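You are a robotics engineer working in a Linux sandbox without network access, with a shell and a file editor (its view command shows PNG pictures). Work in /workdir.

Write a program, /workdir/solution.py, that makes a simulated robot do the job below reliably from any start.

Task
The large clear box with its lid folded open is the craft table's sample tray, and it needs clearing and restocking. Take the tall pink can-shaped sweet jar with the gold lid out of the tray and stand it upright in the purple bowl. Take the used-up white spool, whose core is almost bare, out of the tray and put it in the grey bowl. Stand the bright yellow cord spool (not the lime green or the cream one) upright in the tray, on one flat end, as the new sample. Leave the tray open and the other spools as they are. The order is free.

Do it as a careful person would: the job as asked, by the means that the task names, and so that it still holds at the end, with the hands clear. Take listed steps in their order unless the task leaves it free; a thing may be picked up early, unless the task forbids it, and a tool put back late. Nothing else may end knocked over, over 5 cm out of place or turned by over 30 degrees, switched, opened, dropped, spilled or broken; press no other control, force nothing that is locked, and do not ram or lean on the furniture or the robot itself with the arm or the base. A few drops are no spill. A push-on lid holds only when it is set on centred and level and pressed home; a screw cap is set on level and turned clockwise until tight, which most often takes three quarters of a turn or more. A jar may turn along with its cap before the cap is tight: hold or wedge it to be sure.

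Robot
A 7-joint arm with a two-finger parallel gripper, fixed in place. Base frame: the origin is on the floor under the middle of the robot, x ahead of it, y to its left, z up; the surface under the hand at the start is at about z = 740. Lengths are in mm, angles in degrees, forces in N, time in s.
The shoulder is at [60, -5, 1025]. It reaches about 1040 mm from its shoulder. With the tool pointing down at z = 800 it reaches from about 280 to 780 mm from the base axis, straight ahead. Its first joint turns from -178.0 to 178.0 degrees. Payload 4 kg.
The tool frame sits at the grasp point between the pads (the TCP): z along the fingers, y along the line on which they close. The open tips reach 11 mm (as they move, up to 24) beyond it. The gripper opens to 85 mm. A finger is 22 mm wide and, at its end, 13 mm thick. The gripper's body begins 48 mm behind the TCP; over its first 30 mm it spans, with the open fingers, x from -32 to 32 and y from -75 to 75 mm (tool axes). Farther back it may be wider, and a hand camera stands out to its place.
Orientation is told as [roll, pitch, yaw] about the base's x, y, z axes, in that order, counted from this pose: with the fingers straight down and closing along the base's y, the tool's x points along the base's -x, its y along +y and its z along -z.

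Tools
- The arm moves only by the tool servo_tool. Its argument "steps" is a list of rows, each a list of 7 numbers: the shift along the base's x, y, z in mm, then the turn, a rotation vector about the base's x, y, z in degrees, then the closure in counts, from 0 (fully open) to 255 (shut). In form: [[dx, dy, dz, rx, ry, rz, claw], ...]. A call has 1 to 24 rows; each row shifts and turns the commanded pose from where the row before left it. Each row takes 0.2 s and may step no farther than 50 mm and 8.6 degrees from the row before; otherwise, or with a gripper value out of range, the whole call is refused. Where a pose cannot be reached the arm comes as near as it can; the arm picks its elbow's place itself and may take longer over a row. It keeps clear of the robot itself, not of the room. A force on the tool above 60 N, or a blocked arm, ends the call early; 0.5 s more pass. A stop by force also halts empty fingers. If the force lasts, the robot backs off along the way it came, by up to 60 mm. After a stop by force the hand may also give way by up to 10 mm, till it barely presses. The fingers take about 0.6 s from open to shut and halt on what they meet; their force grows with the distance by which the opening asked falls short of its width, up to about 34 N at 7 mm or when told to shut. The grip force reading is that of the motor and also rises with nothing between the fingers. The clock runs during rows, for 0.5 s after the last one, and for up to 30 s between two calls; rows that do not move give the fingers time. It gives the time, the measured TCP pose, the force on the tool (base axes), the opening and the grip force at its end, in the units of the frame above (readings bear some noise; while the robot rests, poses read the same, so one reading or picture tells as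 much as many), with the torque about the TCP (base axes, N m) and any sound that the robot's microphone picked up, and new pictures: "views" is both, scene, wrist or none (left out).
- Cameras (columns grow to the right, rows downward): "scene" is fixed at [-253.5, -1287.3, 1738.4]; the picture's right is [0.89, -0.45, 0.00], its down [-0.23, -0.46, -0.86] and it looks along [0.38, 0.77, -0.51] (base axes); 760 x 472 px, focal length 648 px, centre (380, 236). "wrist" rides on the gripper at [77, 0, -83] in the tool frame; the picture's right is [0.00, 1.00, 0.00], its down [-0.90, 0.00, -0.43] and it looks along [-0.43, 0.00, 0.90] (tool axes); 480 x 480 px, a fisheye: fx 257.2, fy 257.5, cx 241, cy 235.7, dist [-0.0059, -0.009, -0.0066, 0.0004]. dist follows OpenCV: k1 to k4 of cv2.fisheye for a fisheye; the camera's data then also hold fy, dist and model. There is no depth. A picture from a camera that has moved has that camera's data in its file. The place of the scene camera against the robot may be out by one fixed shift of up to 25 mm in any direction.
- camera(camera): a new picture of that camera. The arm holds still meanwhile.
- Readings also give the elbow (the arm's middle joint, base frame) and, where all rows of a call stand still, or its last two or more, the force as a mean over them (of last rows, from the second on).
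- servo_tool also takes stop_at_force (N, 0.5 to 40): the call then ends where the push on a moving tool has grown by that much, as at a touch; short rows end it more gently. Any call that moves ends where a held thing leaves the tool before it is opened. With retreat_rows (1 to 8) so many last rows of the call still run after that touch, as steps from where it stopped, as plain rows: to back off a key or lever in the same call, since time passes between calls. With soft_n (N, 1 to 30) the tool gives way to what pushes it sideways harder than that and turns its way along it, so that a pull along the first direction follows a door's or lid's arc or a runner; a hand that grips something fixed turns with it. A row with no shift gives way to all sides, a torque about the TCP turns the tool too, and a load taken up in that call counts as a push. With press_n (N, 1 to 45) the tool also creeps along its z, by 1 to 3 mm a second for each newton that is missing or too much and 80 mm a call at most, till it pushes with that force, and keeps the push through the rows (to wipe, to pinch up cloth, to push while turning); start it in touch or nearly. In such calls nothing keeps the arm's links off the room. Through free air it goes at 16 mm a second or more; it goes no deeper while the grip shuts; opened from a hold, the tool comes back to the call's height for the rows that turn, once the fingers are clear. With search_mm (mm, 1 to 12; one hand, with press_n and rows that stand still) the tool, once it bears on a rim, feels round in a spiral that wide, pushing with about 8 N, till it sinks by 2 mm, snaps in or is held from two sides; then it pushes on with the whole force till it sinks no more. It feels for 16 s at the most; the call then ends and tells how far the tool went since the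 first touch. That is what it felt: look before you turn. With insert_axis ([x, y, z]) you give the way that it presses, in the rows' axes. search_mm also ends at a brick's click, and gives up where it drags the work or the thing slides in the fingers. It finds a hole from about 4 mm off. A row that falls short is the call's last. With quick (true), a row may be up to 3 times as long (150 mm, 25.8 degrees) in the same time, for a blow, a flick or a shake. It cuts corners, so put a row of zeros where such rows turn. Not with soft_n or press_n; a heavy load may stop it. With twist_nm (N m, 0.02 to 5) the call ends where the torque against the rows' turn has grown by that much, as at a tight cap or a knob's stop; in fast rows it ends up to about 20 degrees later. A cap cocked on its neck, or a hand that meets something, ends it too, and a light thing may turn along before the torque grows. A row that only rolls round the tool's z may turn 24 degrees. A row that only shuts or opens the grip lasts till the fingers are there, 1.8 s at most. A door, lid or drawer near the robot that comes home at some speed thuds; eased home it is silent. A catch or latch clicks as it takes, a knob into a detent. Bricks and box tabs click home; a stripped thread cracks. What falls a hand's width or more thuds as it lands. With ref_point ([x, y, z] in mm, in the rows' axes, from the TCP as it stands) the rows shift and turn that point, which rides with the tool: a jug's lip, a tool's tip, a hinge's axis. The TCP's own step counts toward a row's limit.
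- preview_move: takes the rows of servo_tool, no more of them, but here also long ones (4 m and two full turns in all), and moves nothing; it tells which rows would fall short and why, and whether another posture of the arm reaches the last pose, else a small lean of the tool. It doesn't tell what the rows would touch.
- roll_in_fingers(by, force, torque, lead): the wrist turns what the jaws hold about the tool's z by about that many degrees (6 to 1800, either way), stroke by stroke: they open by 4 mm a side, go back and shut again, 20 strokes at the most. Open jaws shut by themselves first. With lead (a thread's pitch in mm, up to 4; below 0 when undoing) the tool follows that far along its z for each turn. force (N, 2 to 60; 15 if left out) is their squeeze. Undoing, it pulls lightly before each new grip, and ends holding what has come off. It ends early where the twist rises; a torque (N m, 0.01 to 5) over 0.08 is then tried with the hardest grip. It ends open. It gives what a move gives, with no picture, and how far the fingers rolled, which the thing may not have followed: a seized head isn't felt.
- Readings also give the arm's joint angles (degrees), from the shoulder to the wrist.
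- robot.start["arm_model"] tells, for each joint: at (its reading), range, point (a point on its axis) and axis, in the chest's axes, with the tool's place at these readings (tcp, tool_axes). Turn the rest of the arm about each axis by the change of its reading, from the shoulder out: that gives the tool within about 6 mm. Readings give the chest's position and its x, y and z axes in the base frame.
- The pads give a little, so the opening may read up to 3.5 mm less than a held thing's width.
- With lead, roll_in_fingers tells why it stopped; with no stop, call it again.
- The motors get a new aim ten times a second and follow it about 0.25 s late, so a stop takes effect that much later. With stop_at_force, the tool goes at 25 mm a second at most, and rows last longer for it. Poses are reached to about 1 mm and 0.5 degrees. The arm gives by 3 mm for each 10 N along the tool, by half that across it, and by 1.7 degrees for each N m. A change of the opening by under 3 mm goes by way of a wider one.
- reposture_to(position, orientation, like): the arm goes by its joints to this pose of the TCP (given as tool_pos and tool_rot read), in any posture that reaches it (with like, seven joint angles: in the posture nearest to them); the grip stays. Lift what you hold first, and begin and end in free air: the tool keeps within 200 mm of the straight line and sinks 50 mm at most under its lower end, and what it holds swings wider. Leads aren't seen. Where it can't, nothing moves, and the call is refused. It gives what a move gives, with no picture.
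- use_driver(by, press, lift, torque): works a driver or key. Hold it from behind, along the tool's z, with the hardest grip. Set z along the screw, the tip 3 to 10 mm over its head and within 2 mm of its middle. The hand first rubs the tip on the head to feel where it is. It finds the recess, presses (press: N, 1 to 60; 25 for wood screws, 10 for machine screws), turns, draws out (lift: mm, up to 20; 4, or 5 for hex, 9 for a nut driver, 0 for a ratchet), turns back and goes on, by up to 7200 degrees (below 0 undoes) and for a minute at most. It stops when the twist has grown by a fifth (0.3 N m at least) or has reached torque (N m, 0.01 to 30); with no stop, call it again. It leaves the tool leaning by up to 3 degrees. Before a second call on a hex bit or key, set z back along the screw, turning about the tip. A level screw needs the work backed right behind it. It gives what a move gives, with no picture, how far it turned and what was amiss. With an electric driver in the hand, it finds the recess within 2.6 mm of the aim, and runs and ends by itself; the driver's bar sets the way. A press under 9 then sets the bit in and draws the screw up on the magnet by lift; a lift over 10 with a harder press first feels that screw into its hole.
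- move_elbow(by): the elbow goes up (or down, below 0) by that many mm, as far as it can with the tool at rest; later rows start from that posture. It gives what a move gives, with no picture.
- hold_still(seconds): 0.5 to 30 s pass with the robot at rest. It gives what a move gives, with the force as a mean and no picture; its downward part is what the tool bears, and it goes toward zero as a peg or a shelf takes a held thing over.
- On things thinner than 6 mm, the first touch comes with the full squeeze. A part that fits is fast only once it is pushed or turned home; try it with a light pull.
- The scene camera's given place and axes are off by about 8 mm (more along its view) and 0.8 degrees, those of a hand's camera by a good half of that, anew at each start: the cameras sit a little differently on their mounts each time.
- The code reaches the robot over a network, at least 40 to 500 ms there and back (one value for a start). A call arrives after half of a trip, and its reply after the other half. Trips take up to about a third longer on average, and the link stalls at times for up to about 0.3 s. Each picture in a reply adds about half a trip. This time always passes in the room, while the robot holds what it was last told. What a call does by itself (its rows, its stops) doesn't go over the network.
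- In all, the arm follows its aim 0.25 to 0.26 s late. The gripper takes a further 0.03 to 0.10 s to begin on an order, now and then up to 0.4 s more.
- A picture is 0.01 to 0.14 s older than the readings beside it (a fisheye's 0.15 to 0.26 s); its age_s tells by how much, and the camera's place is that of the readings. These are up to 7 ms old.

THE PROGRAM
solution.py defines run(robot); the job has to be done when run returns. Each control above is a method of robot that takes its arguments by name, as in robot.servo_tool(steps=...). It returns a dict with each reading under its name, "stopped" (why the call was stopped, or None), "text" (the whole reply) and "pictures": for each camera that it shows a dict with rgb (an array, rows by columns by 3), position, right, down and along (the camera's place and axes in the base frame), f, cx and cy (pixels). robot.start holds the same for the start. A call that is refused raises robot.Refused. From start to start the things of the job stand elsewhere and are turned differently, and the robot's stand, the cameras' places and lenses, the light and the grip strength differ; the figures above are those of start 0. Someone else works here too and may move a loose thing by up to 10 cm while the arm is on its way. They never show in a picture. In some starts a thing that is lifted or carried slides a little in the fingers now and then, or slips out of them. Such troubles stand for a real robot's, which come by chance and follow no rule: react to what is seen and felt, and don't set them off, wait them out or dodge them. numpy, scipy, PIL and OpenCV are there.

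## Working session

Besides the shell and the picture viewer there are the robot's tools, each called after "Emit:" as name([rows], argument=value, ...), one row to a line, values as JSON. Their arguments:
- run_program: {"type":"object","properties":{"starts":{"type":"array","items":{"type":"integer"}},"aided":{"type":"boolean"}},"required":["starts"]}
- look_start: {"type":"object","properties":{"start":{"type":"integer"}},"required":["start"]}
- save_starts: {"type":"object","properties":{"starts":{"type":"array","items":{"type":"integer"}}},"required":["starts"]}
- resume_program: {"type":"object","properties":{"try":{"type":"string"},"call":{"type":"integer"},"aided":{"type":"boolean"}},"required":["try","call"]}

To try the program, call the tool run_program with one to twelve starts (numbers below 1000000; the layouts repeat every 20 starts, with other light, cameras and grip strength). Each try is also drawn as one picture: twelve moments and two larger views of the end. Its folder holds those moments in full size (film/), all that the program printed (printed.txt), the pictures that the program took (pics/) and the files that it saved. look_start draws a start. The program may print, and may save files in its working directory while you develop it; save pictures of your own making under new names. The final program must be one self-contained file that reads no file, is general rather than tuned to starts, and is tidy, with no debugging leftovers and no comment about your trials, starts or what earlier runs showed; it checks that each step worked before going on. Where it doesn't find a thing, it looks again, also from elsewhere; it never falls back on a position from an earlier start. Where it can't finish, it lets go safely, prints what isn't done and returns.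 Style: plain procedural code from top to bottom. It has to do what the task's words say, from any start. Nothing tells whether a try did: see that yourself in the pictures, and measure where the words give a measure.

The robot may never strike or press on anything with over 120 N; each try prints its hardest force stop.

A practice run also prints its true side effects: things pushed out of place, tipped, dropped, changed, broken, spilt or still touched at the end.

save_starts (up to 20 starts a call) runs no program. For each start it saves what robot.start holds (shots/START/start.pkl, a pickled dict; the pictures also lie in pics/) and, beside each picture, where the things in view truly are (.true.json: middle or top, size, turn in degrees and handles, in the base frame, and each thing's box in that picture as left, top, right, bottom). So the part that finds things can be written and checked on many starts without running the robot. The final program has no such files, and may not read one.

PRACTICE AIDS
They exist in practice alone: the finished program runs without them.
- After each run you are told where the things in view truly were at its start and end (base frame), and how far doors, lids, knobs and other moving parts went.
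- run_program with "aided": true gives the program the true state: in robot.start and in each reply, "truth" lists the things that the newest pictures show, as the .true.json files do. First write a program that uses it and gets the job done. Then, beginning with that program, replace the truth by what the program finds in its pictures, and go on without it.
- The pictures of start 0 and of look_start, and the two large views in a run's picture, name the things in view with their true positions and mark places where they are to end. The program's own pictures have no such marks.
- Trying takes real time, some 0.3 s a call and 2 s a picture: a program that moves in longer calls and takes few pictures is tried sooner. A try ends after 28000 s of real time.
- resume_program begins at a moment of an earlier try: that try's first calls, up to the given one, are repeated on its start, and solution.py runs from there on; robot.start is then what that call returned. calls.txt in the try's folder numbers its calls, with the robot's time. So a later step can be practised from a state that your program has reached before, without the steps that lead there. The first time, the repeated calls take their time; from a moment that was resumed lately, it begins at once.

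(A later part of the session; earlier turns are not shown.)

View /workdir/v/sc0.png

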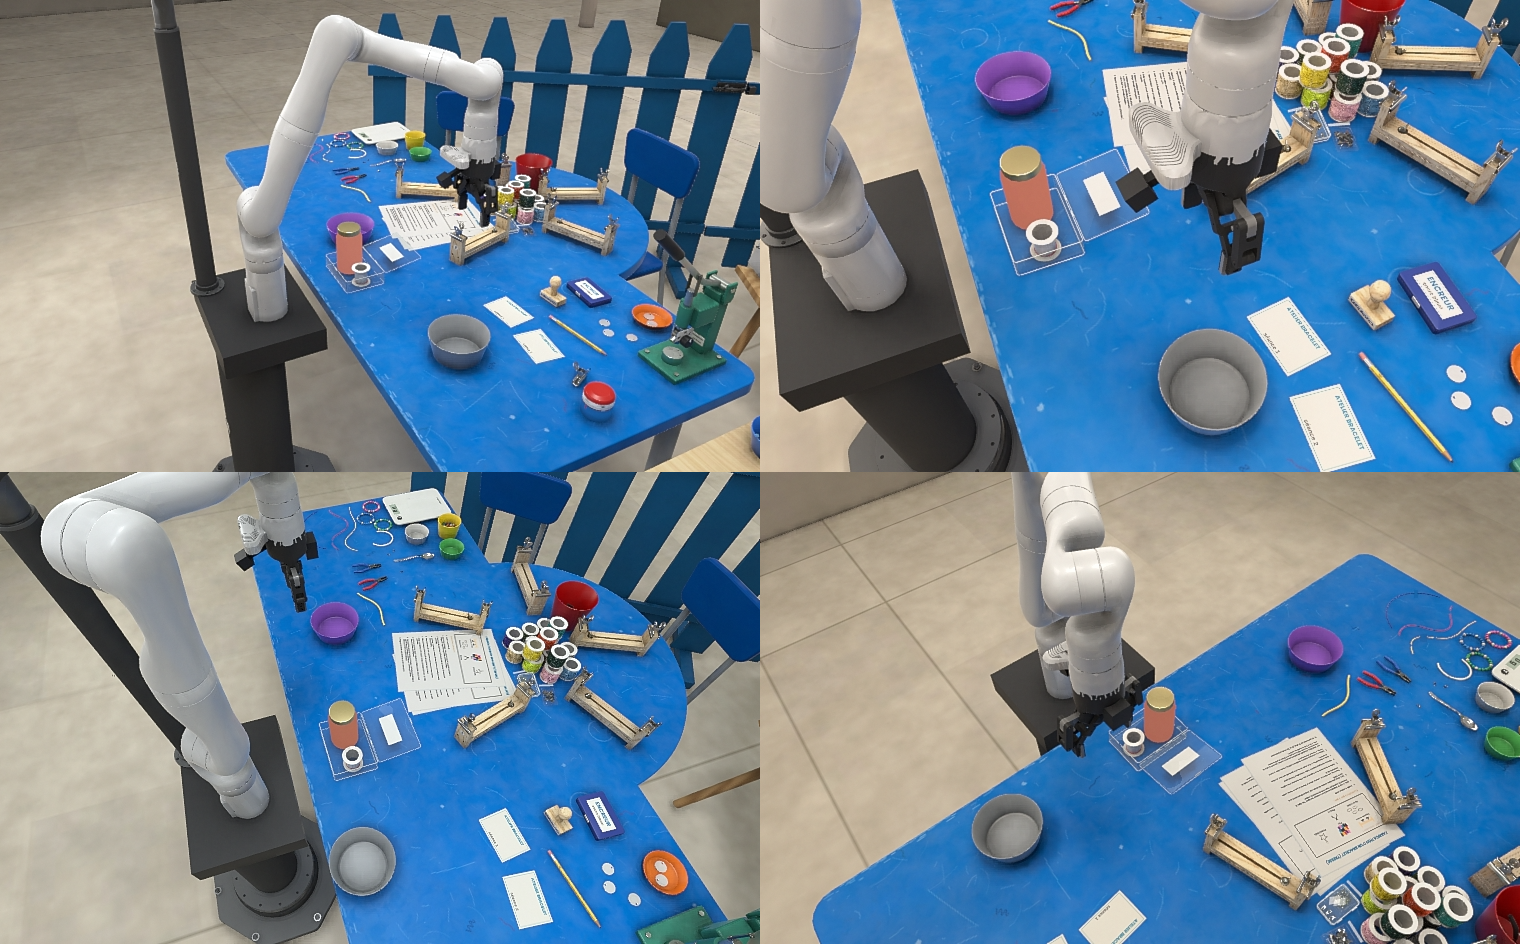

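View /workdir/v/sc1.png

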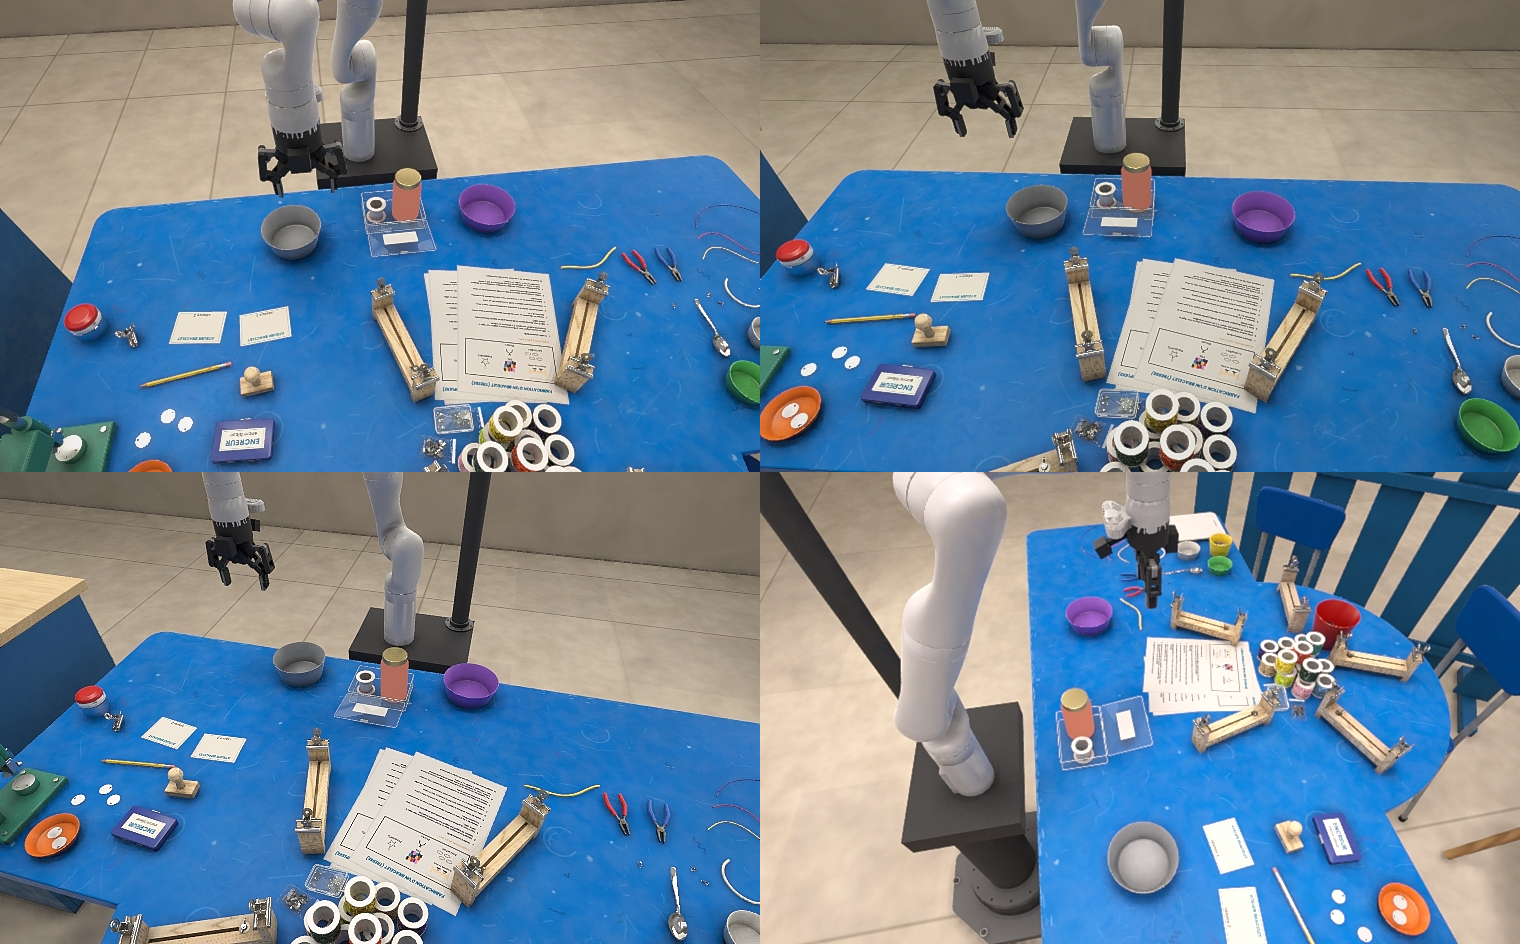

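View /workdir/v/sc3.png

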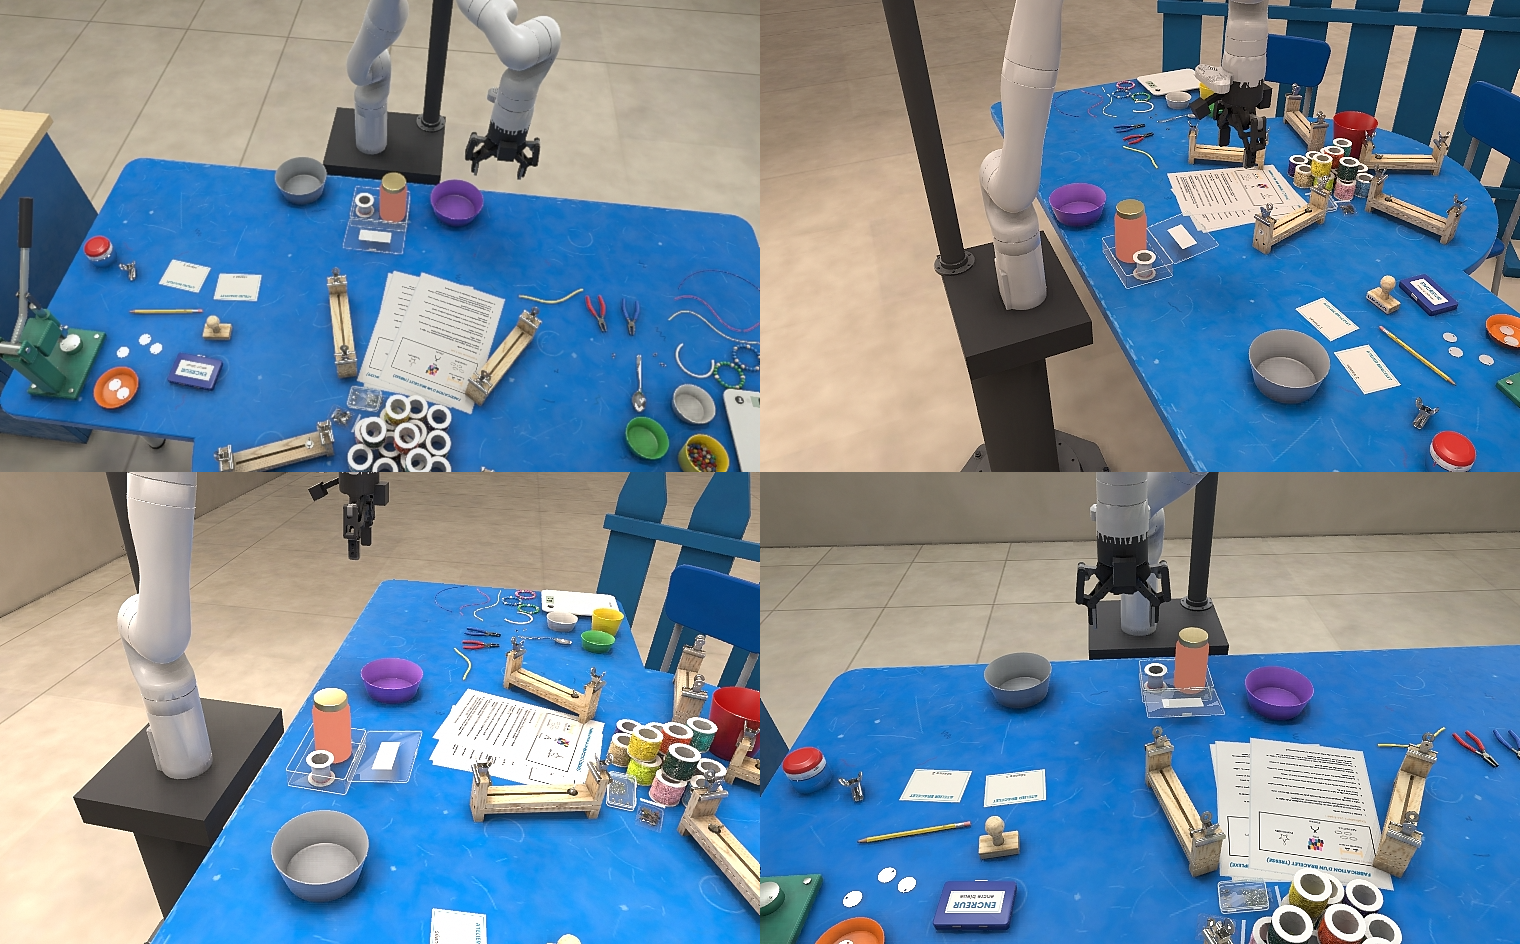

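```bash
cd /workdir; cat > common.py <<'E'
import pickle,json,numpy as np,cv2
def load(s):
    return pickle.load(open(f'shots/{s}/start.pkl','rb'))
def truth(s):
    T={}
    for c in ['scene','wrist']:
        for t in json.load(open(f'shots/{s}/pics/000_{c}.true.json'))['things']:
            T[t['name']]=t
    return T
def proj(c,P):
    P=np.atleast_2d(np.array(P,float))-np.array(c['position'])
    x=P@np.array(c['right']);y=P@np.array(c['down']);z=P@np.array(c['along'])
    if c.get('model')=='fisheye':
        r=np.hypot(x,y)+1e-9;th=np.arctan2(r,z);k=c['dist']
        td=th*(1+k[0]*th**2+k[1]*th**4+k[2]*th**6+k[3]*th**8)
        return np.stack([c['cx']+c['f']*td*x/r,c['cy']+c['fy']*td*y/r],-1)
    return np.stack([c['cx']+c['f']*x/z,c['cy']+c['f']*y/z],-1)
def crop(im,u,v,h,z):
    M=np.array([[z,0,-(u-h)*z],[0,z,-(v-h)*z]],float)
    return cv2.warpAffine(im,M,(int(2*h*z),int(2*h*z)),flags=cv2.INTER_CUBIC)
E
python3 -c "
from common import *
o=[]
for s in [0,1,2,7,13,14,17,19]:
    c=load(s)['pictures']['scene'];T=truth(s)
    u,v=proj(c,np.array(T['cord spool']['centre'])+[20,0,-20])[0]
    o.append(crop(c['rgb'][...,::-1].copy(),u,v,65,3))
cv2.imwrite('v/a.png',np.vstack([np.hstack(o[:4]),np.hstack(o[4:])]))
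"
```

```text
(no output)
```

View /workdir/v/a.png

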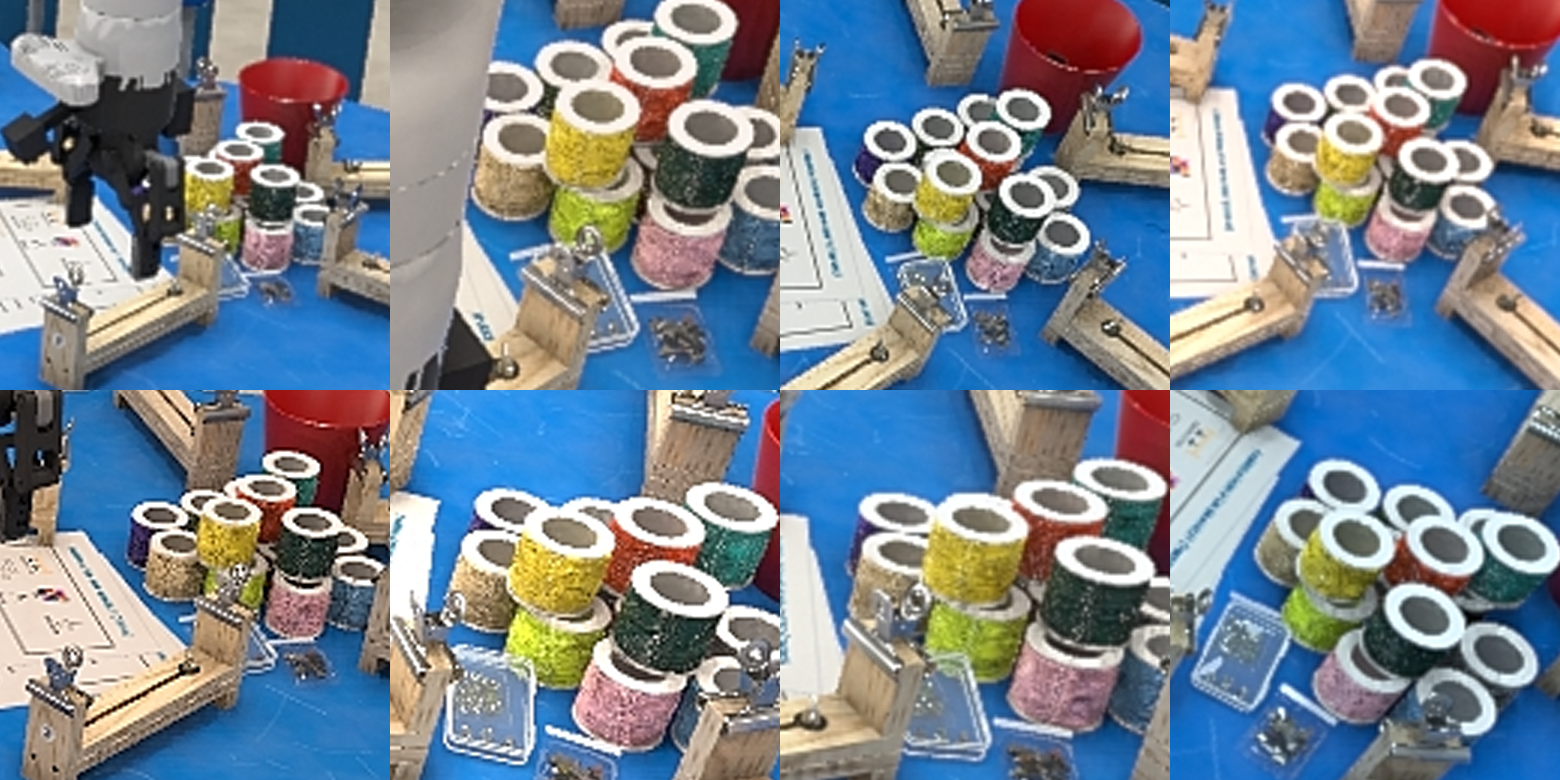

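```bash
cd /workdir; cat > lib0.py <<'E'
import numpy as np, cv2, pickle
from scipy.spatial.transform import Rotation as Rot
DOWN = np.diag([-1.0, 1.0, -1.0])
S = {}
def frame(yaw, tilt=0.0):
    return Rot.from_euler('z', yaw, degrees=True).as_matrix() @ Rot.from_euler('y', tilt, degrees=True).as_matrix() @ DOWN
def pose(r):
    return np.array(r['tool_pos'], float), Rot.from_euler('xyz', r['tool_rot'], degrees=True).as_matrix() @ DOWN
def rows_to(p, R, claw, step=45.0, turn=8.0):
    p0, R0 = pose(S['r'])
    d = np.array(p, float) - p0
    w = Rot.from_matrix(R @ R0.T).as_rotvec(degrees=True)
    n = int(max(1, np.ceil(np.linalg.norm(d) / step), np.ceil(np.linalg.norm(w) / turn)))
    return [[*(d / n), *(w / n), claw]] * n
def go(robot, p, R, claw=0, views='none', step=45.0, **kw):
    rows = [[float(x) for x in r] for r in rows_to(p, R, claw, step)]
    while rows:
        r = robot.servo_tool(steps=rows[:24], views=views if len(rows) <= 24 else 'none', **kw)
        rows = rows[24:]
        S['r'] = r
        if r['stopped']: break
    print('go', np.round(p), '->', r['tool_pos'], r['tool_rot'], r['joint angles'], 'F', r['wrist_force'], 'gap', r['finger_gap'], r['finger_force'], r['stopped'], 't', r['time'])
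    return r
E
cat lib0.py > solution.py; cat >> solution.py <<'E'
def run(robot):
    S['r'] = robot.start
    print(robot.start.keys())
    go(robot, [400, 60, 1050], frame(0), views='wrist')
    print(S['r']['text'])
    go(robot, [400, 60, 1050], frame(0, 25), views='wrist')
    go(robot, [340, 60, 950], frame(0, 25), views='wrist')
    go(robot, [400, 60, 1050], frame(90, 25), views='wrist')
    go(robot, [400, 60, 1050], frame(180, 25), views='wrist')
    go(robot, [650, 120, 1000], frame(190, 30), views='wrist')
    go(robot, [830, 155, 950], frame(190, 32), views='both')
    for t in (20, 24, 28, 32):
        print(t, robot.preview_move(steps=[[float(x) for x in r] for r in rows_to([882,165,815], frame(190, t), 0, 4000, 400)])['text'])
    go(robot, [850, 160, 890], frame(190, 32), views='both')
    go(robot, [850, 160, 890], frame(190, 32), 100, views='both')
    go(robot, [850, 160, 890], frame(190, 32), 255, views='both')
E
```

```text
(no output)
```

Emit:
run_program(starts=[0], aided=true)

```text
start 0: the program ran to its end; ended at 25 s after 14 calls; force stops 0; side effects: none; picture: runs/002_start0/film.png
truly, at the start (base frame, mm): sealed fruit drop jar middle [320.0, 93.0, 807.0], turned -90.0 degrees; kit bowl middle [387.0, 242.0, 765.0], turned -16.0 degrees; used-up cord spool middle [320.0, 17.0, 765.0], turned -90.0 degrees; slop bowl middle [400.0, -343.0, 770.0], turned 71.0 degrees; cord spool middle [882.0, 165.0, 808.0], turned -90.0 degrees; card box middle [320.0, 60.0, 758.0], turned -90.0 degrees; second jig outer clip lever middle [595.0, -10.0, 829.0], turned to -2.0 degrees (shut -2.0, open 24.0); workshop card middle [600.0, -260.0, 740.0], turned -85.0 degrees; letter clip middle [612.0, -5.0, 839.0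], turned 15.0 degrees; workshop card middle [585.0, -400.0, 740.0], turned -97.0 degrees; rubber stamp middle [730.0, -270.0, 775.0], turned -84.0 degrees; card box lid middle [431.0, 60.0, 783.0], turned to 170.0 degrees (shut 0.0, open 170.0); pencil middle [690.0, -410.0, 744.0], turned -82.0 degrees; bracelet jig middle [696.0, 19.0, 784.0], turned 15.0 degrees; second jig sliding post middle [727.0, 27.0, 784.0], slid to 0.0 (shut 0.0, open 140.0); spare clip lever middle [591.0, -527.0, 752.0], turned to -35.0 degrees (shut -35.0, open 24.0)
truly, at the end (base frame, mm): sealed fruit drop jar middle [320.0, 93.0, 807.0], turned -90.0 degrees; kit bowl middle [387.0, 242.0, 765.0], turned -16.0 degrees; used-up cord spool middle [320.0, 17.0, 765.0], turned -90.0 degrees; slop bowl middle [400.0, -343.0, 770.0], turned 71.0 degrees; cord spool middle [882.0, 165.0, 808.0], turned -90.0 degrees; card box middle [320.0, 60.0, 758.0], turned -90.0 degrees; cord spool middle [936.0, 188.0, 808.0], turned 6.0 degrees; dark green cord spool middle [933.0, 122.0, 808.0], turned -90.0 degrees; lime green cord spool middle [890.0, 155.0, 763.0], turned -90.0 degrees; cord spool middle [861.0, 201.0, 763.0], turned -145.0 degrees; letter clip middle [798.0, 45.0, 839.0], turned 15.0 degrees; clasp box lid middle [845.0, 90.0, 759.0], turned to -0.0 degrees (shut 0.0, open 170.0); cord spool middle [913.0, 203.0, 763.0], turned 61.0 degrees; second jig inner clip lever middle [781.0, 41.0, 829.0], turned to -2.0 degrees (shut -2.0, open 24.0); ring sachet middle [845.0, 117.0, 745.0], turned -94.0 degrees; clasp box middle [846.0, 91.0, 752.0], turned -96.0 degrees
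truly, parts that move: second jig outer clip lever turns from -2 (shut) to 24 (open) degrees: -2 at the start, -2 to -2 on the way, -2 at the end; card box lid turns from 0 (shut) to 170 (open) degrees: 170 at the start, 170 to 170 on the way, 170 at the end; second jig sliding post slides from 0 (shut) to 140 (open) mm: 0 at the start, 0 to 0 on the way, 0 at the end; spare clip lever turns from -35 (shut) to 24 (open) degrees: -35 at the start, -35 to -35 on the way, -35 at the end; second jig inner clip lever turns from -2 (shut) to 24 (open) degrees: -2 at the start, -2 to -2 on the way, -2 at the end; second jig wing nut turns from 0 (shut) to 180 (open) degrees: 0 at the start, 0 to 0 on the way, 0 at the end; clasp box lid turns from 0 (shut) to 170 (open) degrees: -0 at the start, -0 to -0 on the way, -0 at the end
'tool_pos', 'tool_rot', 'wrist_force', 'ft_torque', 'finger_gap', 'finger_force', 'joint angles', 'elbow', 'chest position', 'chest axes', 'truth', 'pictures', 'arm_model'])
go [ 400   60 1050] -> [400.7, 59.6, 1050.5] [-0.1, -0.1, -0.1] [71.8, 10.8, 74.0, 101.2, -10.6, 76.0, -175.5] F [0.0, 0.3, -0.6] gap 85.1 0.0 None t 2.9
time: 2.9
tool_pos: [400.7, 59.6, 1050.5]
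tool_rot: [-0.1, -0.1, -0.1]
wrist_force: [0.0, 0.3, -0.6]
ft_torque: [0.01, -0.01, 0.03]
finger_gap: 85.1
finger_force: 0.0
joint angles: [71.8, 10.8, 74.0, 101.2, -10.6, 76.0, -175.5]
elbow: [95.0, 79.4, 1437.6]
joints allow a turn about the tool's z of: [50.0, -360.0]
chest position: [-0.0, -0.0, 1024.7]
chest axes: [[1.0, 0.0, 0.0], [0.0, 1.0, 0.0], [0.0, 0.0, 1.0]]
go [ 400   60 1050] -> [399.5, 60.2, 1050.0] [0.1, 24.8, -0.1] [43.9, 32.7, 62.7, 82.4, -21.0, 105.8, -160.7] F [-0.1, 0.0, 0.0] gap 85.1 0.1 None t 4.7
go [340  60 950] -> [339.3, 60.5, 950.4] [-0.1, 25.2, -0.1] [49.9, 32.5, 62.4, 104.8, -22.1, 86.2, -158.4] F [-0.8, -0.1, -0.6] gap 85.1 0.0 None t 6.4
go [ 400   60 1050] -> [401.5, 61.2, 1049.2] [0.1, 24.8, 90.3] [64.3, 15.4, 45.5, 97.6, 12.7, 80.1, -111.9] F [-1.0, -0.2, 0.3] gap 85.1 0.0 None t 9.8
go [ 400   60 1050] -> [400.3, 59.7, 1049.7] [0.2, 25.2, -179.8] [78.4, -19.4, 45.3, 122.0, 33.9, 54.2, -48.0] F [-0.6, 0.6, 0.4] gap 85.1 0.0 None t 13.1
go [ 650  120 1000] -> [649.8, 119.3, 1000.5] [0.0, 30.1, -170.2] [152.2, -33.5, 121.3, 95.2, 50.5, 43.6, -39.8] F [0.1, -0.8, 0.4] gap 85.1 0.0 None t 16.7
go [830 155 950] -> [829.9, 154.8, 949.7] [-0.2, 32.0, -170.1] [169.8, -57.5, 127.5, 58.0, 57.4, 52.4, -28.8] F [-0.3, 0.7, -0.2] gap 85.1 0.1 None t 18.7
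20 would fall short: row 1 (row 1: joint 1 at its end (1 is at the shoulder); short by 47.0 mm and 4.0 degrees; another posture of the arm reaches the last pose)
24 would fall short: row 1 (row 1: joint 1 at its end (1 is at the shoulder); short by 20.0 mm and 1.0 degrees; another posture of the arm reaches the last pose)
28 every row is in reach
32 every row is in reach
go [850 160 890] -> [850.9, 160.7, 891.7] [-0.2, 32.0, -170.2] [172.2, -62.9, 131.0, 55.6, 58.9, 47.8, -29.4] F [0.1, 0.4, 0.6] gap 85.1 0.2 None t 21.3
go [850 160 890] -> [849.7, 159.5, 888.8] [-0.2, 32.0, -170.1] [172.0, -62.9, 131.2, 56.2, 59.1, 47.5, -29.7] F [-0.4, 0.3, 0.0] gap 52.2 0.0 None t 23.1
go [850 160 890] -> [849.5, 159.4, 889.7] [0.4, 32.0, -169.5] [172.1, -62.8, 131.2, 56.2, 59.3, 47.6, -29.4] F [0.0, 0.3, 0.6] gap 0.0 26.7 None t 25.0
```

```bash
cd /workdir; ls runs/002_start0 runs/002_start0/pics; cat runs/002_start0/calls.txt | cut -c1-200; python3 -c "
import glob,cv2,numpy as np
f=sorted(glob.glob('runs/002_start0/pics/*wrist.png'));print(f)
im=[cv2.imread(x) for x in f][-10:]
cv2.imwrite('v/a.png',np.vstack([np.hstack(im[:3]),np.hstack(im[3:6]),np.hstack(im[6:9])]))
"
```

```text
runs/002_start0:
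calls.txt
film
film.png
pics
printed.txt
solution.py

runs/002_start0/pics:
000_scene.json
000_scene.png
000_wrist.json
000_wrist.png
001_wrist.json
001_wrist.png
002_wrist.json
002_wrist.png
003_wrist.json
003_wrist.png
005_wrist.json
005_wrist.png
006_wrist.json
006_wrist.png
008_wrist.json
008_wrist.png
009_scene.json
009_scene.png
009_wrist.json
009_wrist.png
014_scene.json
014_scene.png
014_wrist.json
014_wrist.png
015_scene.json
015_scene.png
015_wrist.json
015_wrist.png
016_scene.json
016_scene.png
016_wrist.json
016_wrist.png
1 2.9 s servo_tool
2 4.7 s servo_tool
3 6.4 s servo_tool
4 9.8 s servo_tool
5 13.1 s servo_tool
6 16.7 s servo_tool
7 18.7 s servo_tool
8 19.3 s preview_move
9 19.6 s preview_move
10 19.9 s preview_move
11 20.1 s preview_move
12 21.3 s servo_tool
13 23.1 s servo_tool
14 25.0 s servo_tool
['runs/002_start0/pics/000_wrist.png', 'runs/002_start0/pics/001_wrist.png', 'runs/002_start0/pics/002_wrist.png', 'runs/002_start0/pics/003_wrist.png', 'runs/002_start0/pics/005_wrist.png', 'runs/002_start0/pics/006_wrist.png', 'runs/002_start0/pics/008_wrist.png', 'runs/002_start0/pics/009_wrist.png', 'runs/002_start0/pics/014_wrist.png', 'runs/002_start0/pics/015_wrist.png', 'runs/002_start0/pics/016_wrist.png']
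```

View /workdir/v/a.png

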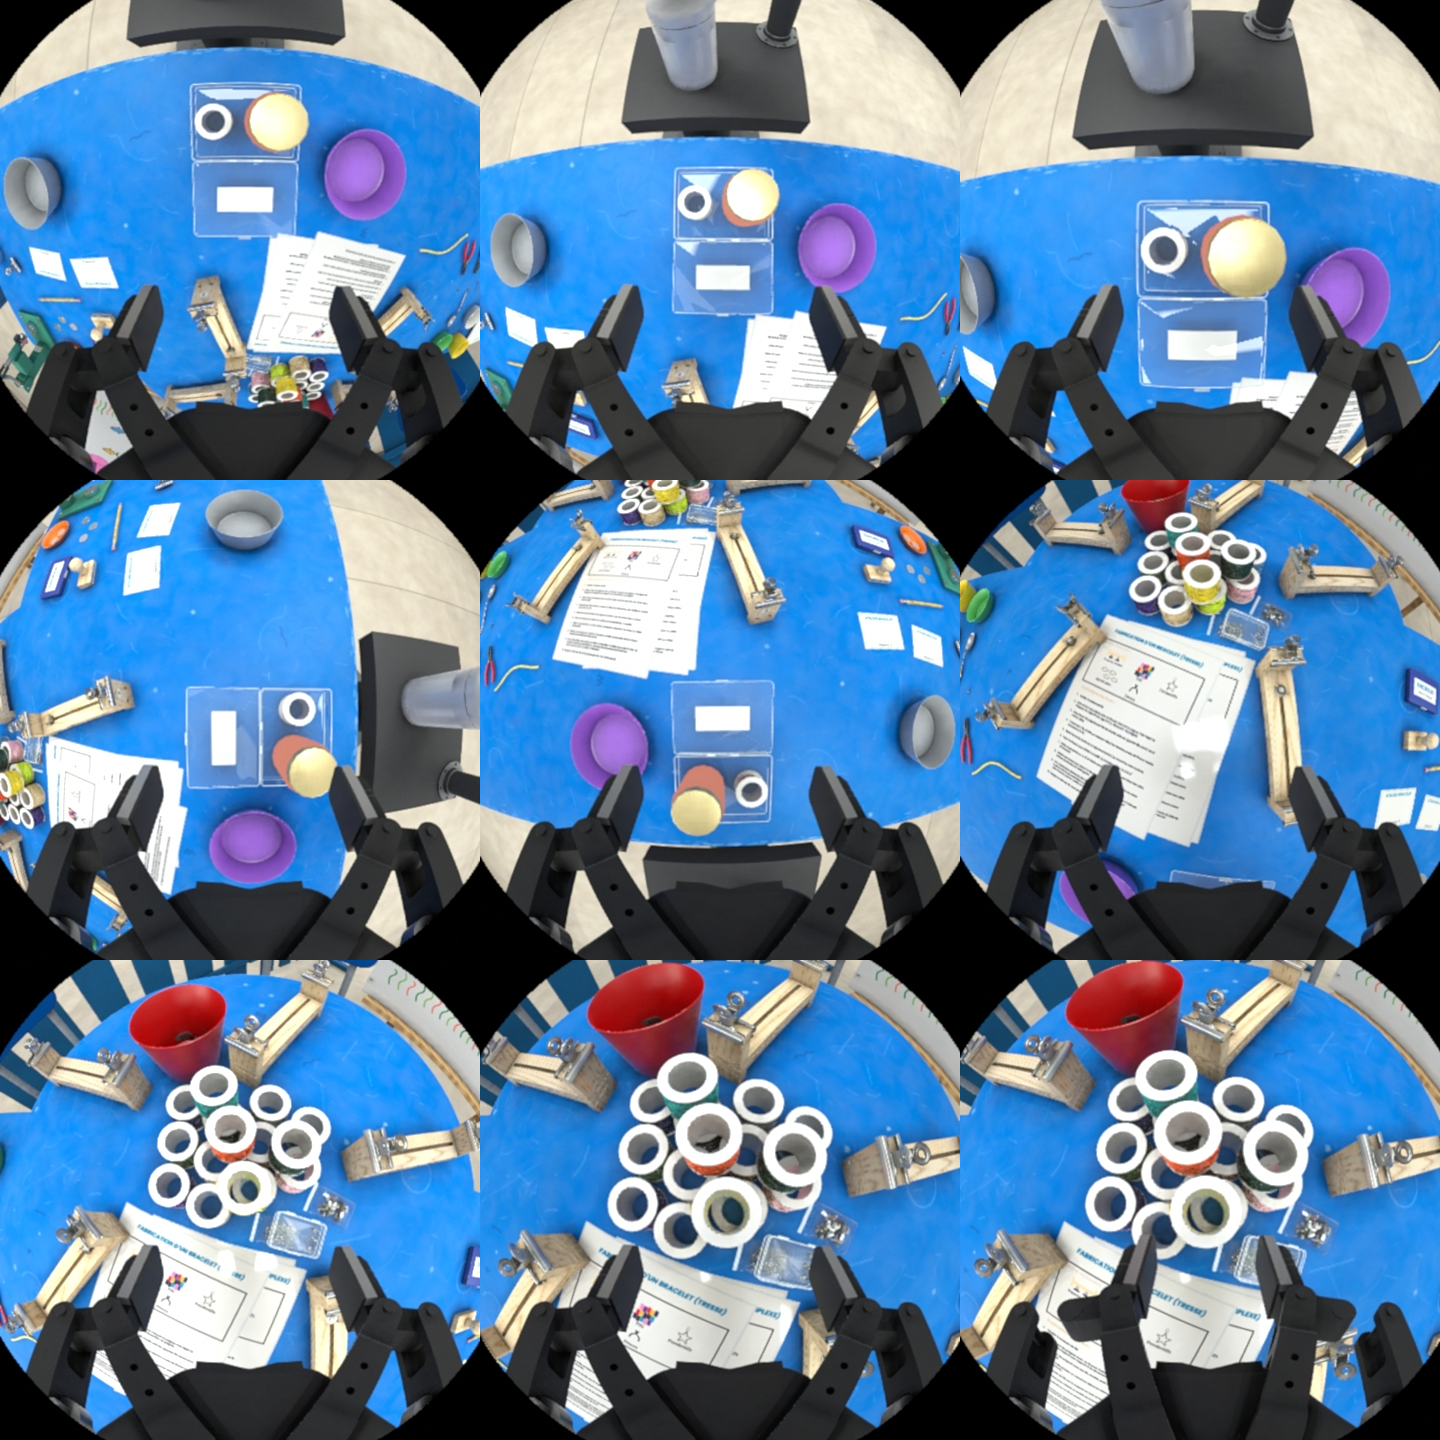

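View /workdir/runs/002_start0/film.png

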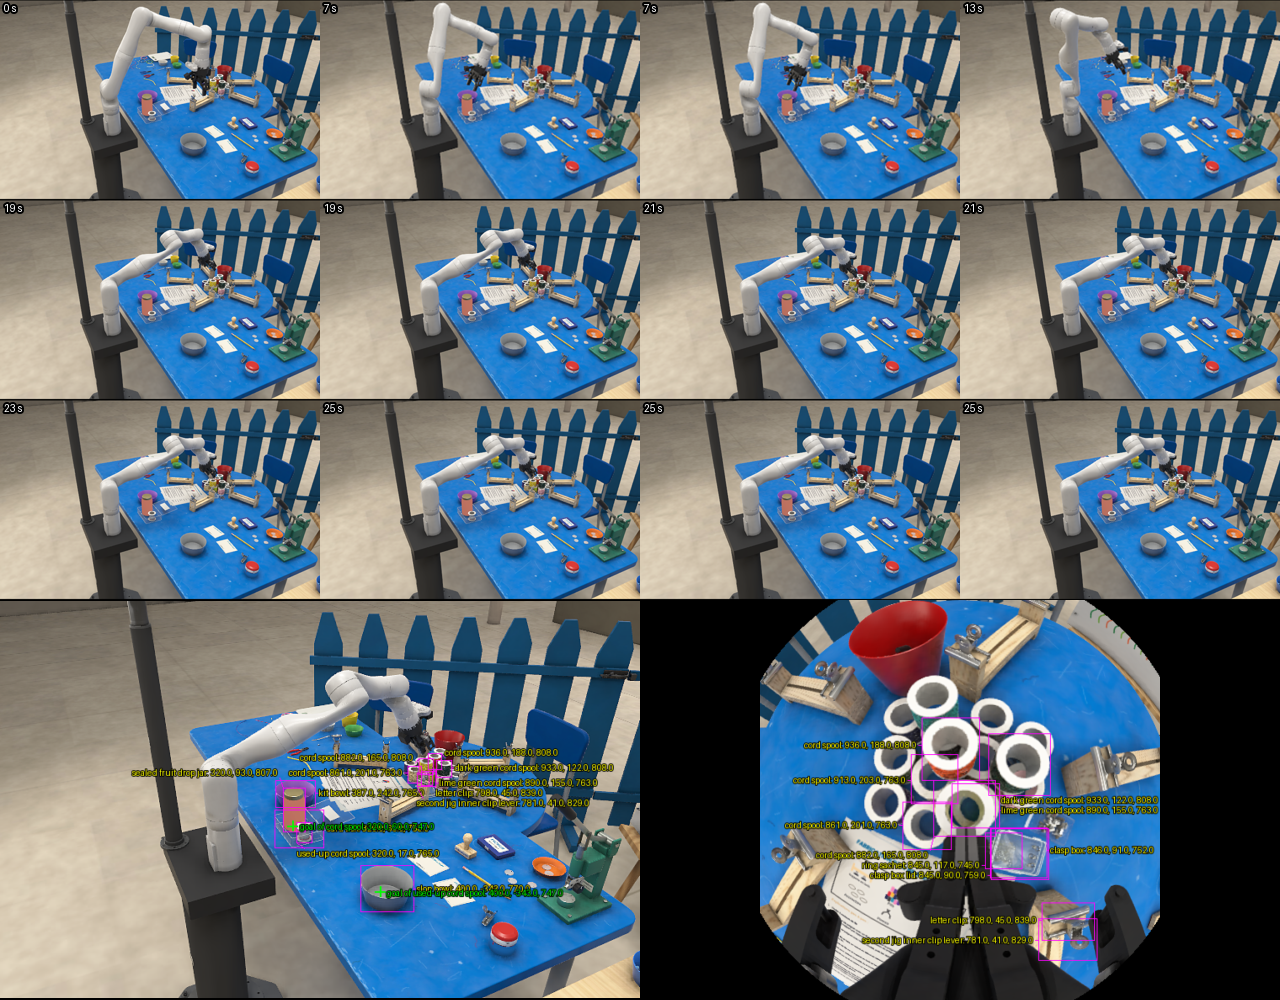

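```bash
cd /workdir; python3 -c "
from common import *
im=[cv2.resize(load(s)['pictures']['wrist']['rgb'][...,::-1],(320,320),interpolation=cv2.INTER_AREA) for s in range(20)]
cv2.imwrite('v/a.png',np.vstack([np.hstack(im[5*k:5*k+5]) for k in range(4)]))
from scipy.spatial.transform import Rotation as Rot
for s in range(0,20,3):
    d=load(s);c=d['pictures']['wrist']
    R=Rot.from_euler('xyz',d['tool_rot'],degrees=True).as_matrix()@np.diag([-1,1,-1.])
    print(s,(R.T@(c['position']-np.array(d['tool_pos']))).round(1),(R.T@c['along']).round(3),c['f'],c['fy'],c['cx'],c['cy'],c['dist'],d['joint angles'])
"
```

```text
0 [ 76.8   0.  -84.1] [-0.431 -0.     0.902] 257.2 257.5 241.0 235.7 [-0.0059 -0.009  -0.0066  0.0004] [-4.8, 27.9, 36.0, 78.2, -16.3, 79.0, -139.3]
3 [ 77.2   0.1 -84.2] [-0.43  -0.002  0.903] 257.2 257.5 241.0 235.7 [-0.0059 -0.009  -0.0066  0.0004] [-1.9, 12.8, 23.7, 86.8, -5.2, 81.5, -154.1]
6 [ 76.7  -0.1 -84. ] [-0.43  -0.002  0.903] 257.2 257.5 241.0 235.7 [-0.0059 -0.009  -0.0066  0.0004] [-47.0, 16.0, 0.2, 90.8, 0.0, 73.3, -132.8]
9 [ 77.    0.  -84.3] [-0.431 -0.001  0.902] 257.2 257.5 241.0 235.7 [-0.0059 -0.009  -0.0066  0.0004] [-5.2, 27.8, 36.3, 77.6, -16.3, 79.8, -138.9]
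12 [ 77.   -0.1 -84.2] [-0.431 -0.001  0.902] 257.2 257.5 241.0 235.7 [-0.0059 -0.009  -0.0066  0.0004] [37.5, 26.0, -4.7, 69.4, 2.1, 84.6, 138.1]
15 [ 76.6  -0.3 -84.4] [-0.43  -0.001  0.903] 257.2 257.5 241.0 235.7 [-0.0059 -0.009  -0.0066  0.0004] [39.1, 43.4, 89.7, 88.5, -43.5, 90.9, -130.3]
18 [ 76.9   0.1 -84.4] [-0.43  -0.002  0.903] 257.2 257.5 241.0 235.7 [-0.0059 -0.009  -0.0066  0.0004] [-32.7, 21.1, -61.0, 80.7, 18.4, 88.7, 153.0]
```

View /workdir/v/a.png

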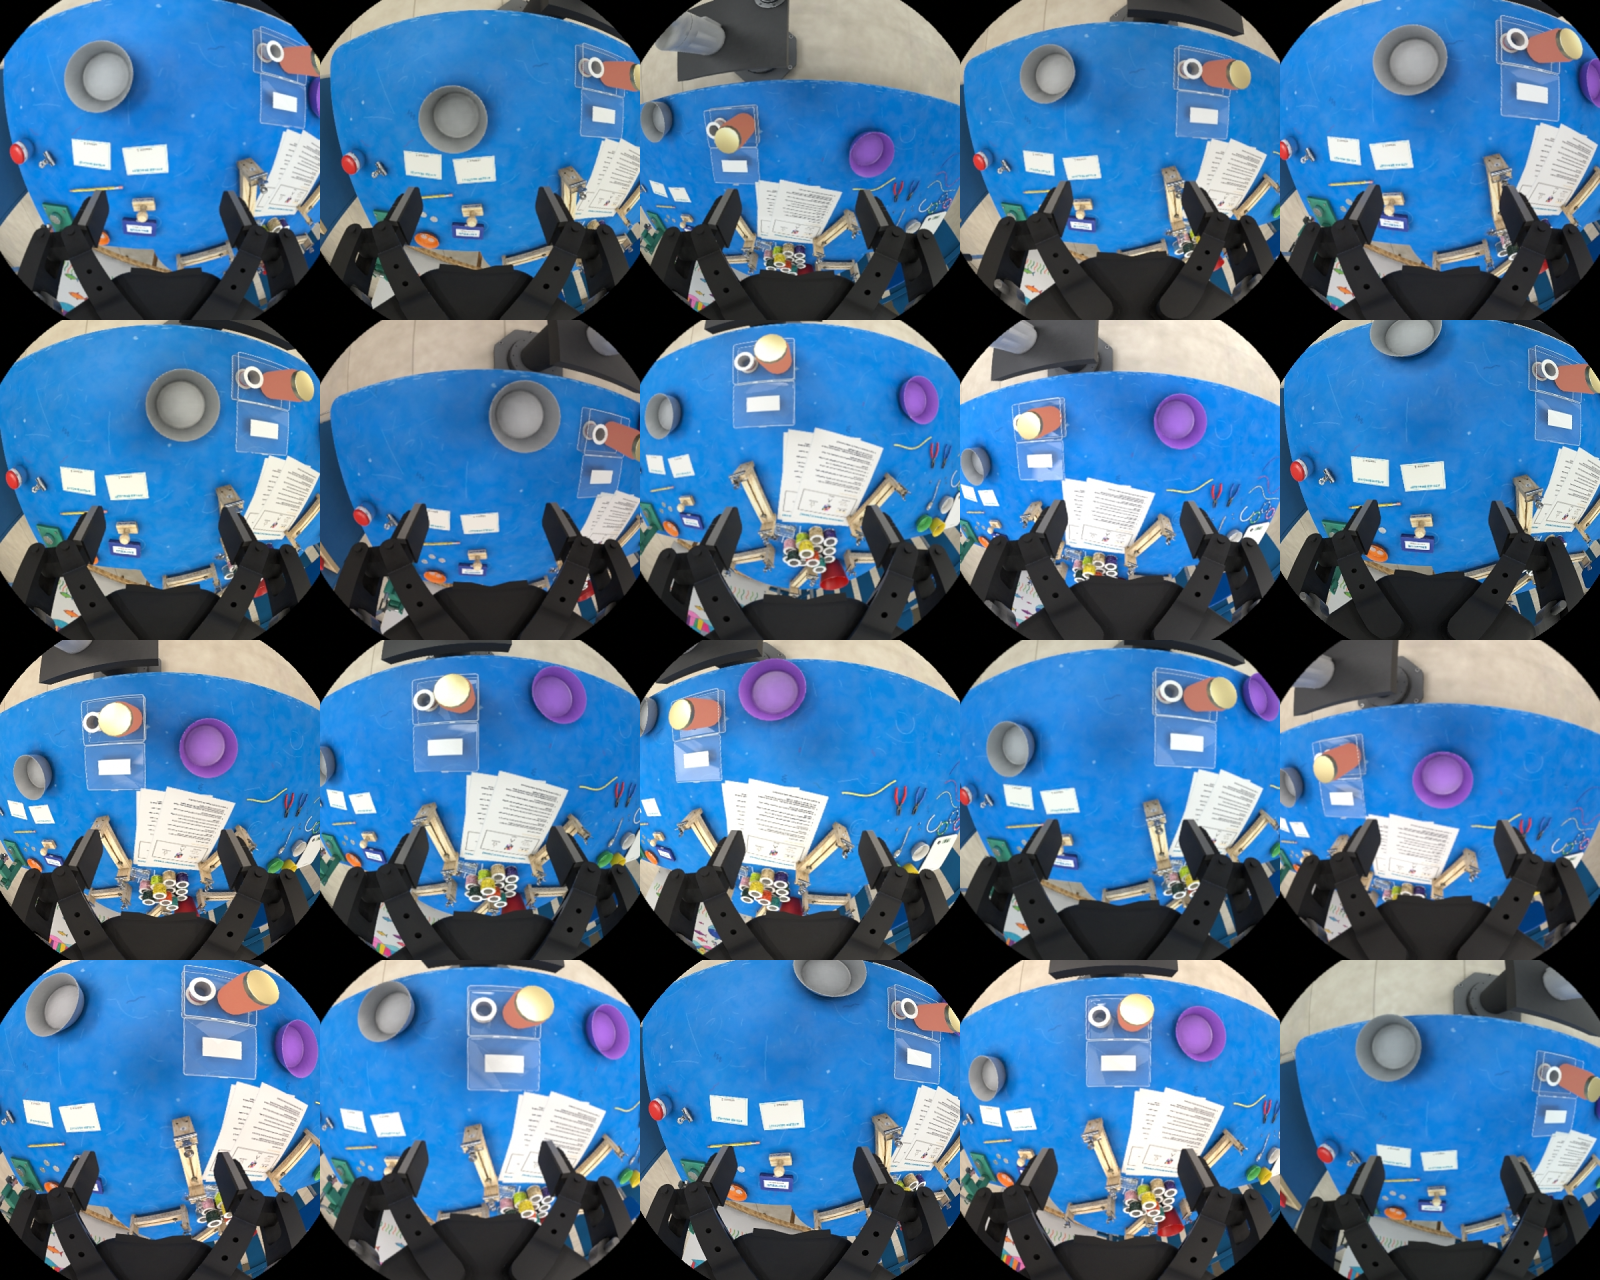

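```bash
cd /workdir; cat > solution.py <<'E'
import numpy as np, cv2, pickle
from scipy.spatial.transform import Rotation as Rot
DOWN = np.diag([-1.0, 1.0, -1.0])
S = {'T': {}, 'log': []}
def frame(yaw, tilt=0.0):
    return Rot.from_euler('z', yaw, degrees=True).as_matrix() @ Rot.from_euler('y', tilt, degrees=True).as_matrix() @ DOWN
def pose(r):
    return np.array(r['tool_pos'], float), Rot.from_euler('xyz', r['tool_rot'], degrees=True).as_matrix() @ DOWN
def note(r, tag):
    S['r'] = r
    tt = ''
    if r.get('pictures'):
        S['log'].append(dict(tag=tag, r={k: v for k, v in r.items() if k != 'pictures'}, pics=r['pictures']))
        tr = r['truth']
        if isinstance(tr, dict): tr = tr['things']
        seen = set()
        for t in tr:
            n = t['name']
            if n in seen: continue
            if n == 'cord spool' and 'cord spool' in S['T'] and S.get('held') != n and np.linalg.norm(np.array(t['centre']) - S['T'][n]['centre']) > 30 and not S.get('done'): continue
            seen.add(n)
            old = S['T'].get(n)
            if old and np.linalg.norm(np.array(old['centre']) - t['centre']) > 2:
                tt += f" | {n} {t['centre']} tilt {t.get('tilt')} rel {np.round(np.array(t['centre'])-r['tool_pos'],1)}"
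            S['T'][n] = t
    print(tag, r['tool_pos'], r['tool_rot'], np.round(r['joint angles']), 'F', r['wrist_force'], 'gap', r['finger_gap'], r['finger_force'], r['stopped'], 't', r['time'], tt)
    return r
def go(robot, tag, p, R, claw=0, views='none', step=45.0, still=0, **kw):
    p0, R0 = pose(S['r'])
    d = np.array(p, float) - p0
    w = Rot.from_matrix(R @ R0.T).as_rotvec(degrees=True)
    n = int(max(1, np.ceil(np.linalg.norm(d) / step), np.ceil(np.linalg.norm(w) / 8)))
    rows = [[float(x) for x in [*(d / n), *(w / n), claw]]] * n + [[0, 0, 0, 0, 0, 0, claw]] * still
    while rows:
        r = robot.servo_tool(steps=rows[:24], views=views if len(rows) <= 24 else 'none', **kw)
        rows = rows[24:]
        if r['stopped']: break
    return note(r, tag)
def grip(robot, tag, claw, views='none', n=4):
    return note(robot.servo_tool(steps=[[0, 0, 0, 0, 0, 0, claw]] * n, views=views), tag)
def C(n): return np.array(S['T'][n]['centre'], float)
def claw(w): return int(round((85 - w) / 85 * 255))
def run(robot):
    try: job(robot)
    finally: pickle.dump(S['log'], open('log.pkl', 'wb'))
def job(robot):
    note(robot.start, 'start')
    note(robot.reposture_to(position=[480, 0, 1080], orientation=[0, 10, 180], like=[0, 10, 0, 90, 0, 70, 0]), 'repo')
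    go(robot, 'v1', [480, 0, 1080], frame(180, 10), views='wrist', still=1)
    go(robot, 'v2', [480, -120, 1030], frame(100, 0), views='wrist', still=1)
    go(robot, 'v3', [560, 100, 1020], frame(180, 35), views='wrist', still=1)
    go(robot, 'v4', [480, 260, 1030], frame(270, 0), views='wrist', still=1)
    J, U, Y, PB, GB, B = 'sealed fruit drop jar', 'used-up cord spool', 'cord spool', 'kit bowl', 'slop bowl', 'card box'
    R = frame(180)
    go(robot, 'jar_look', [*C(J)[:2], 950], R, views='wrist', still=1)
    go(robot, 'jar_pre', [*C(J)[:2], 900], R, views='wrist', still=1)
    j = C(J)
    go(robot, 'jar_down', [*j[:2], 842], R, step=20)
    grip(robot, 'jar_grip', 255, 'wrist')
    go(robot, 'jar_lift', [*j[:2], 842 + 75], R, 255, 'wrist', step=20, still=3)
    go(robot, 'jar_over', [*C(PB)[:2], 842 + 75], R, 255, 'wrist', step=30, still=3)
    go(robot, 'jar_low', [*C(PB)[:2], 842 + 20], R, 255, 'none', step=20)
    go(robot, 'jar_touch', [*C(PB)[:2], 842 - 8], R, 255, 'wrist', step=3, stop_at_force=3)
    grip(robot, 'jar_open', 0)
    go(robot, 'jar_up', [*C(PB)[:2], 950], R, 0, 'wrist', step=30)
    R = frame(90)
    go(robot, 'used_look', [*C(U)[:2], 950], R, claw(66), views='wrist', still=1)
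    go(robot, 'used_pre', [*C(U)[:2], 840], R, claw(66), views='wrist', still=1)
    u = C(U)
    go(robot, 'used_down', [*u[:2], 782], R, claw(66), step=20)
    grip(robot, 'used_grip', 255, 'wrist')
    go(robot, 'used_lift', [*u[:2], 860], R, 255, 'wrist', step=20, still=3)
    go(robot, 'used_over', [*C(GB)[:2], 860], R, 255, 'wrist', step=30, still=3)
    go(robot, 'used_low', [*C(GB)[:2], 800], R, 255, 'none', step=20)
    go(robot, 'used_touch', [*C(GB)[:2], 775], R, 255, 'wrist', step=3, stop_at_force=3)
    grip(robot, 'used_open', claw(66))
    go(robot, 'used_up', [*C(GB)[:2], 950], R, claw(66), 'wrist', step=30)
    R = frame(175, 35)
    y = C(Y)
    go(robot, 'y_far', [y[0] - 170, y[1], 950], R, claw(66), 'wrist', still=1)
    go(robot, 'y_look', [y[0] - 50, y[1], 890], R, claw(66), 'wrist', still=1)
    y = C(Y)
    g = np.array([y[0] - 1, y[1], 819])
    go(robot, 'y_pre', g - 45 * R[:, 2], R, claw(66), 'wrist', still=1)
    go(robot, 'y_down', g, R, claw(66), 'both', step=15)
    grip(robot, 'y_grip', 255, 'wrist')
    S['held'] = Y
    go(robot, 'y_lift', g + [-10, 0, 50], R, 255, 'wrist', step=15, still=3)
    go(robot, 'y_mid', [650, C(B)[1] + 60, 930], frame(200, 35), 255, 'wrist', step=30)
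    R = frame(270, 35)
    go(robot, 'y_mid2', [450, C(B)[1], 930], R, 255, 'none', step=30)
    go(robot, 'y_over', [*C(B)[:2], 870], R, 255, 'wrist', step=30, still=3)
    go(robot, 'y_low', [*C(B)[:2], 790], R, 255, 'none', step=20)
    go(robot, 'y_touch', [*C(B)[:2], 768], R, 255, 'both', step=3, stop_at_force=3)
    grip(robot, 'y_open', claw(64))
    go(robot, 'y_up', np.array(S['r']['tool_pos']) + [0, -20, 60], R, claw(64), 'wrist', step=20)
    go(robot, 'end', [*C(B)[:2], 1000], R, 0, 'wrist')
E
```

```text
(no output)
```

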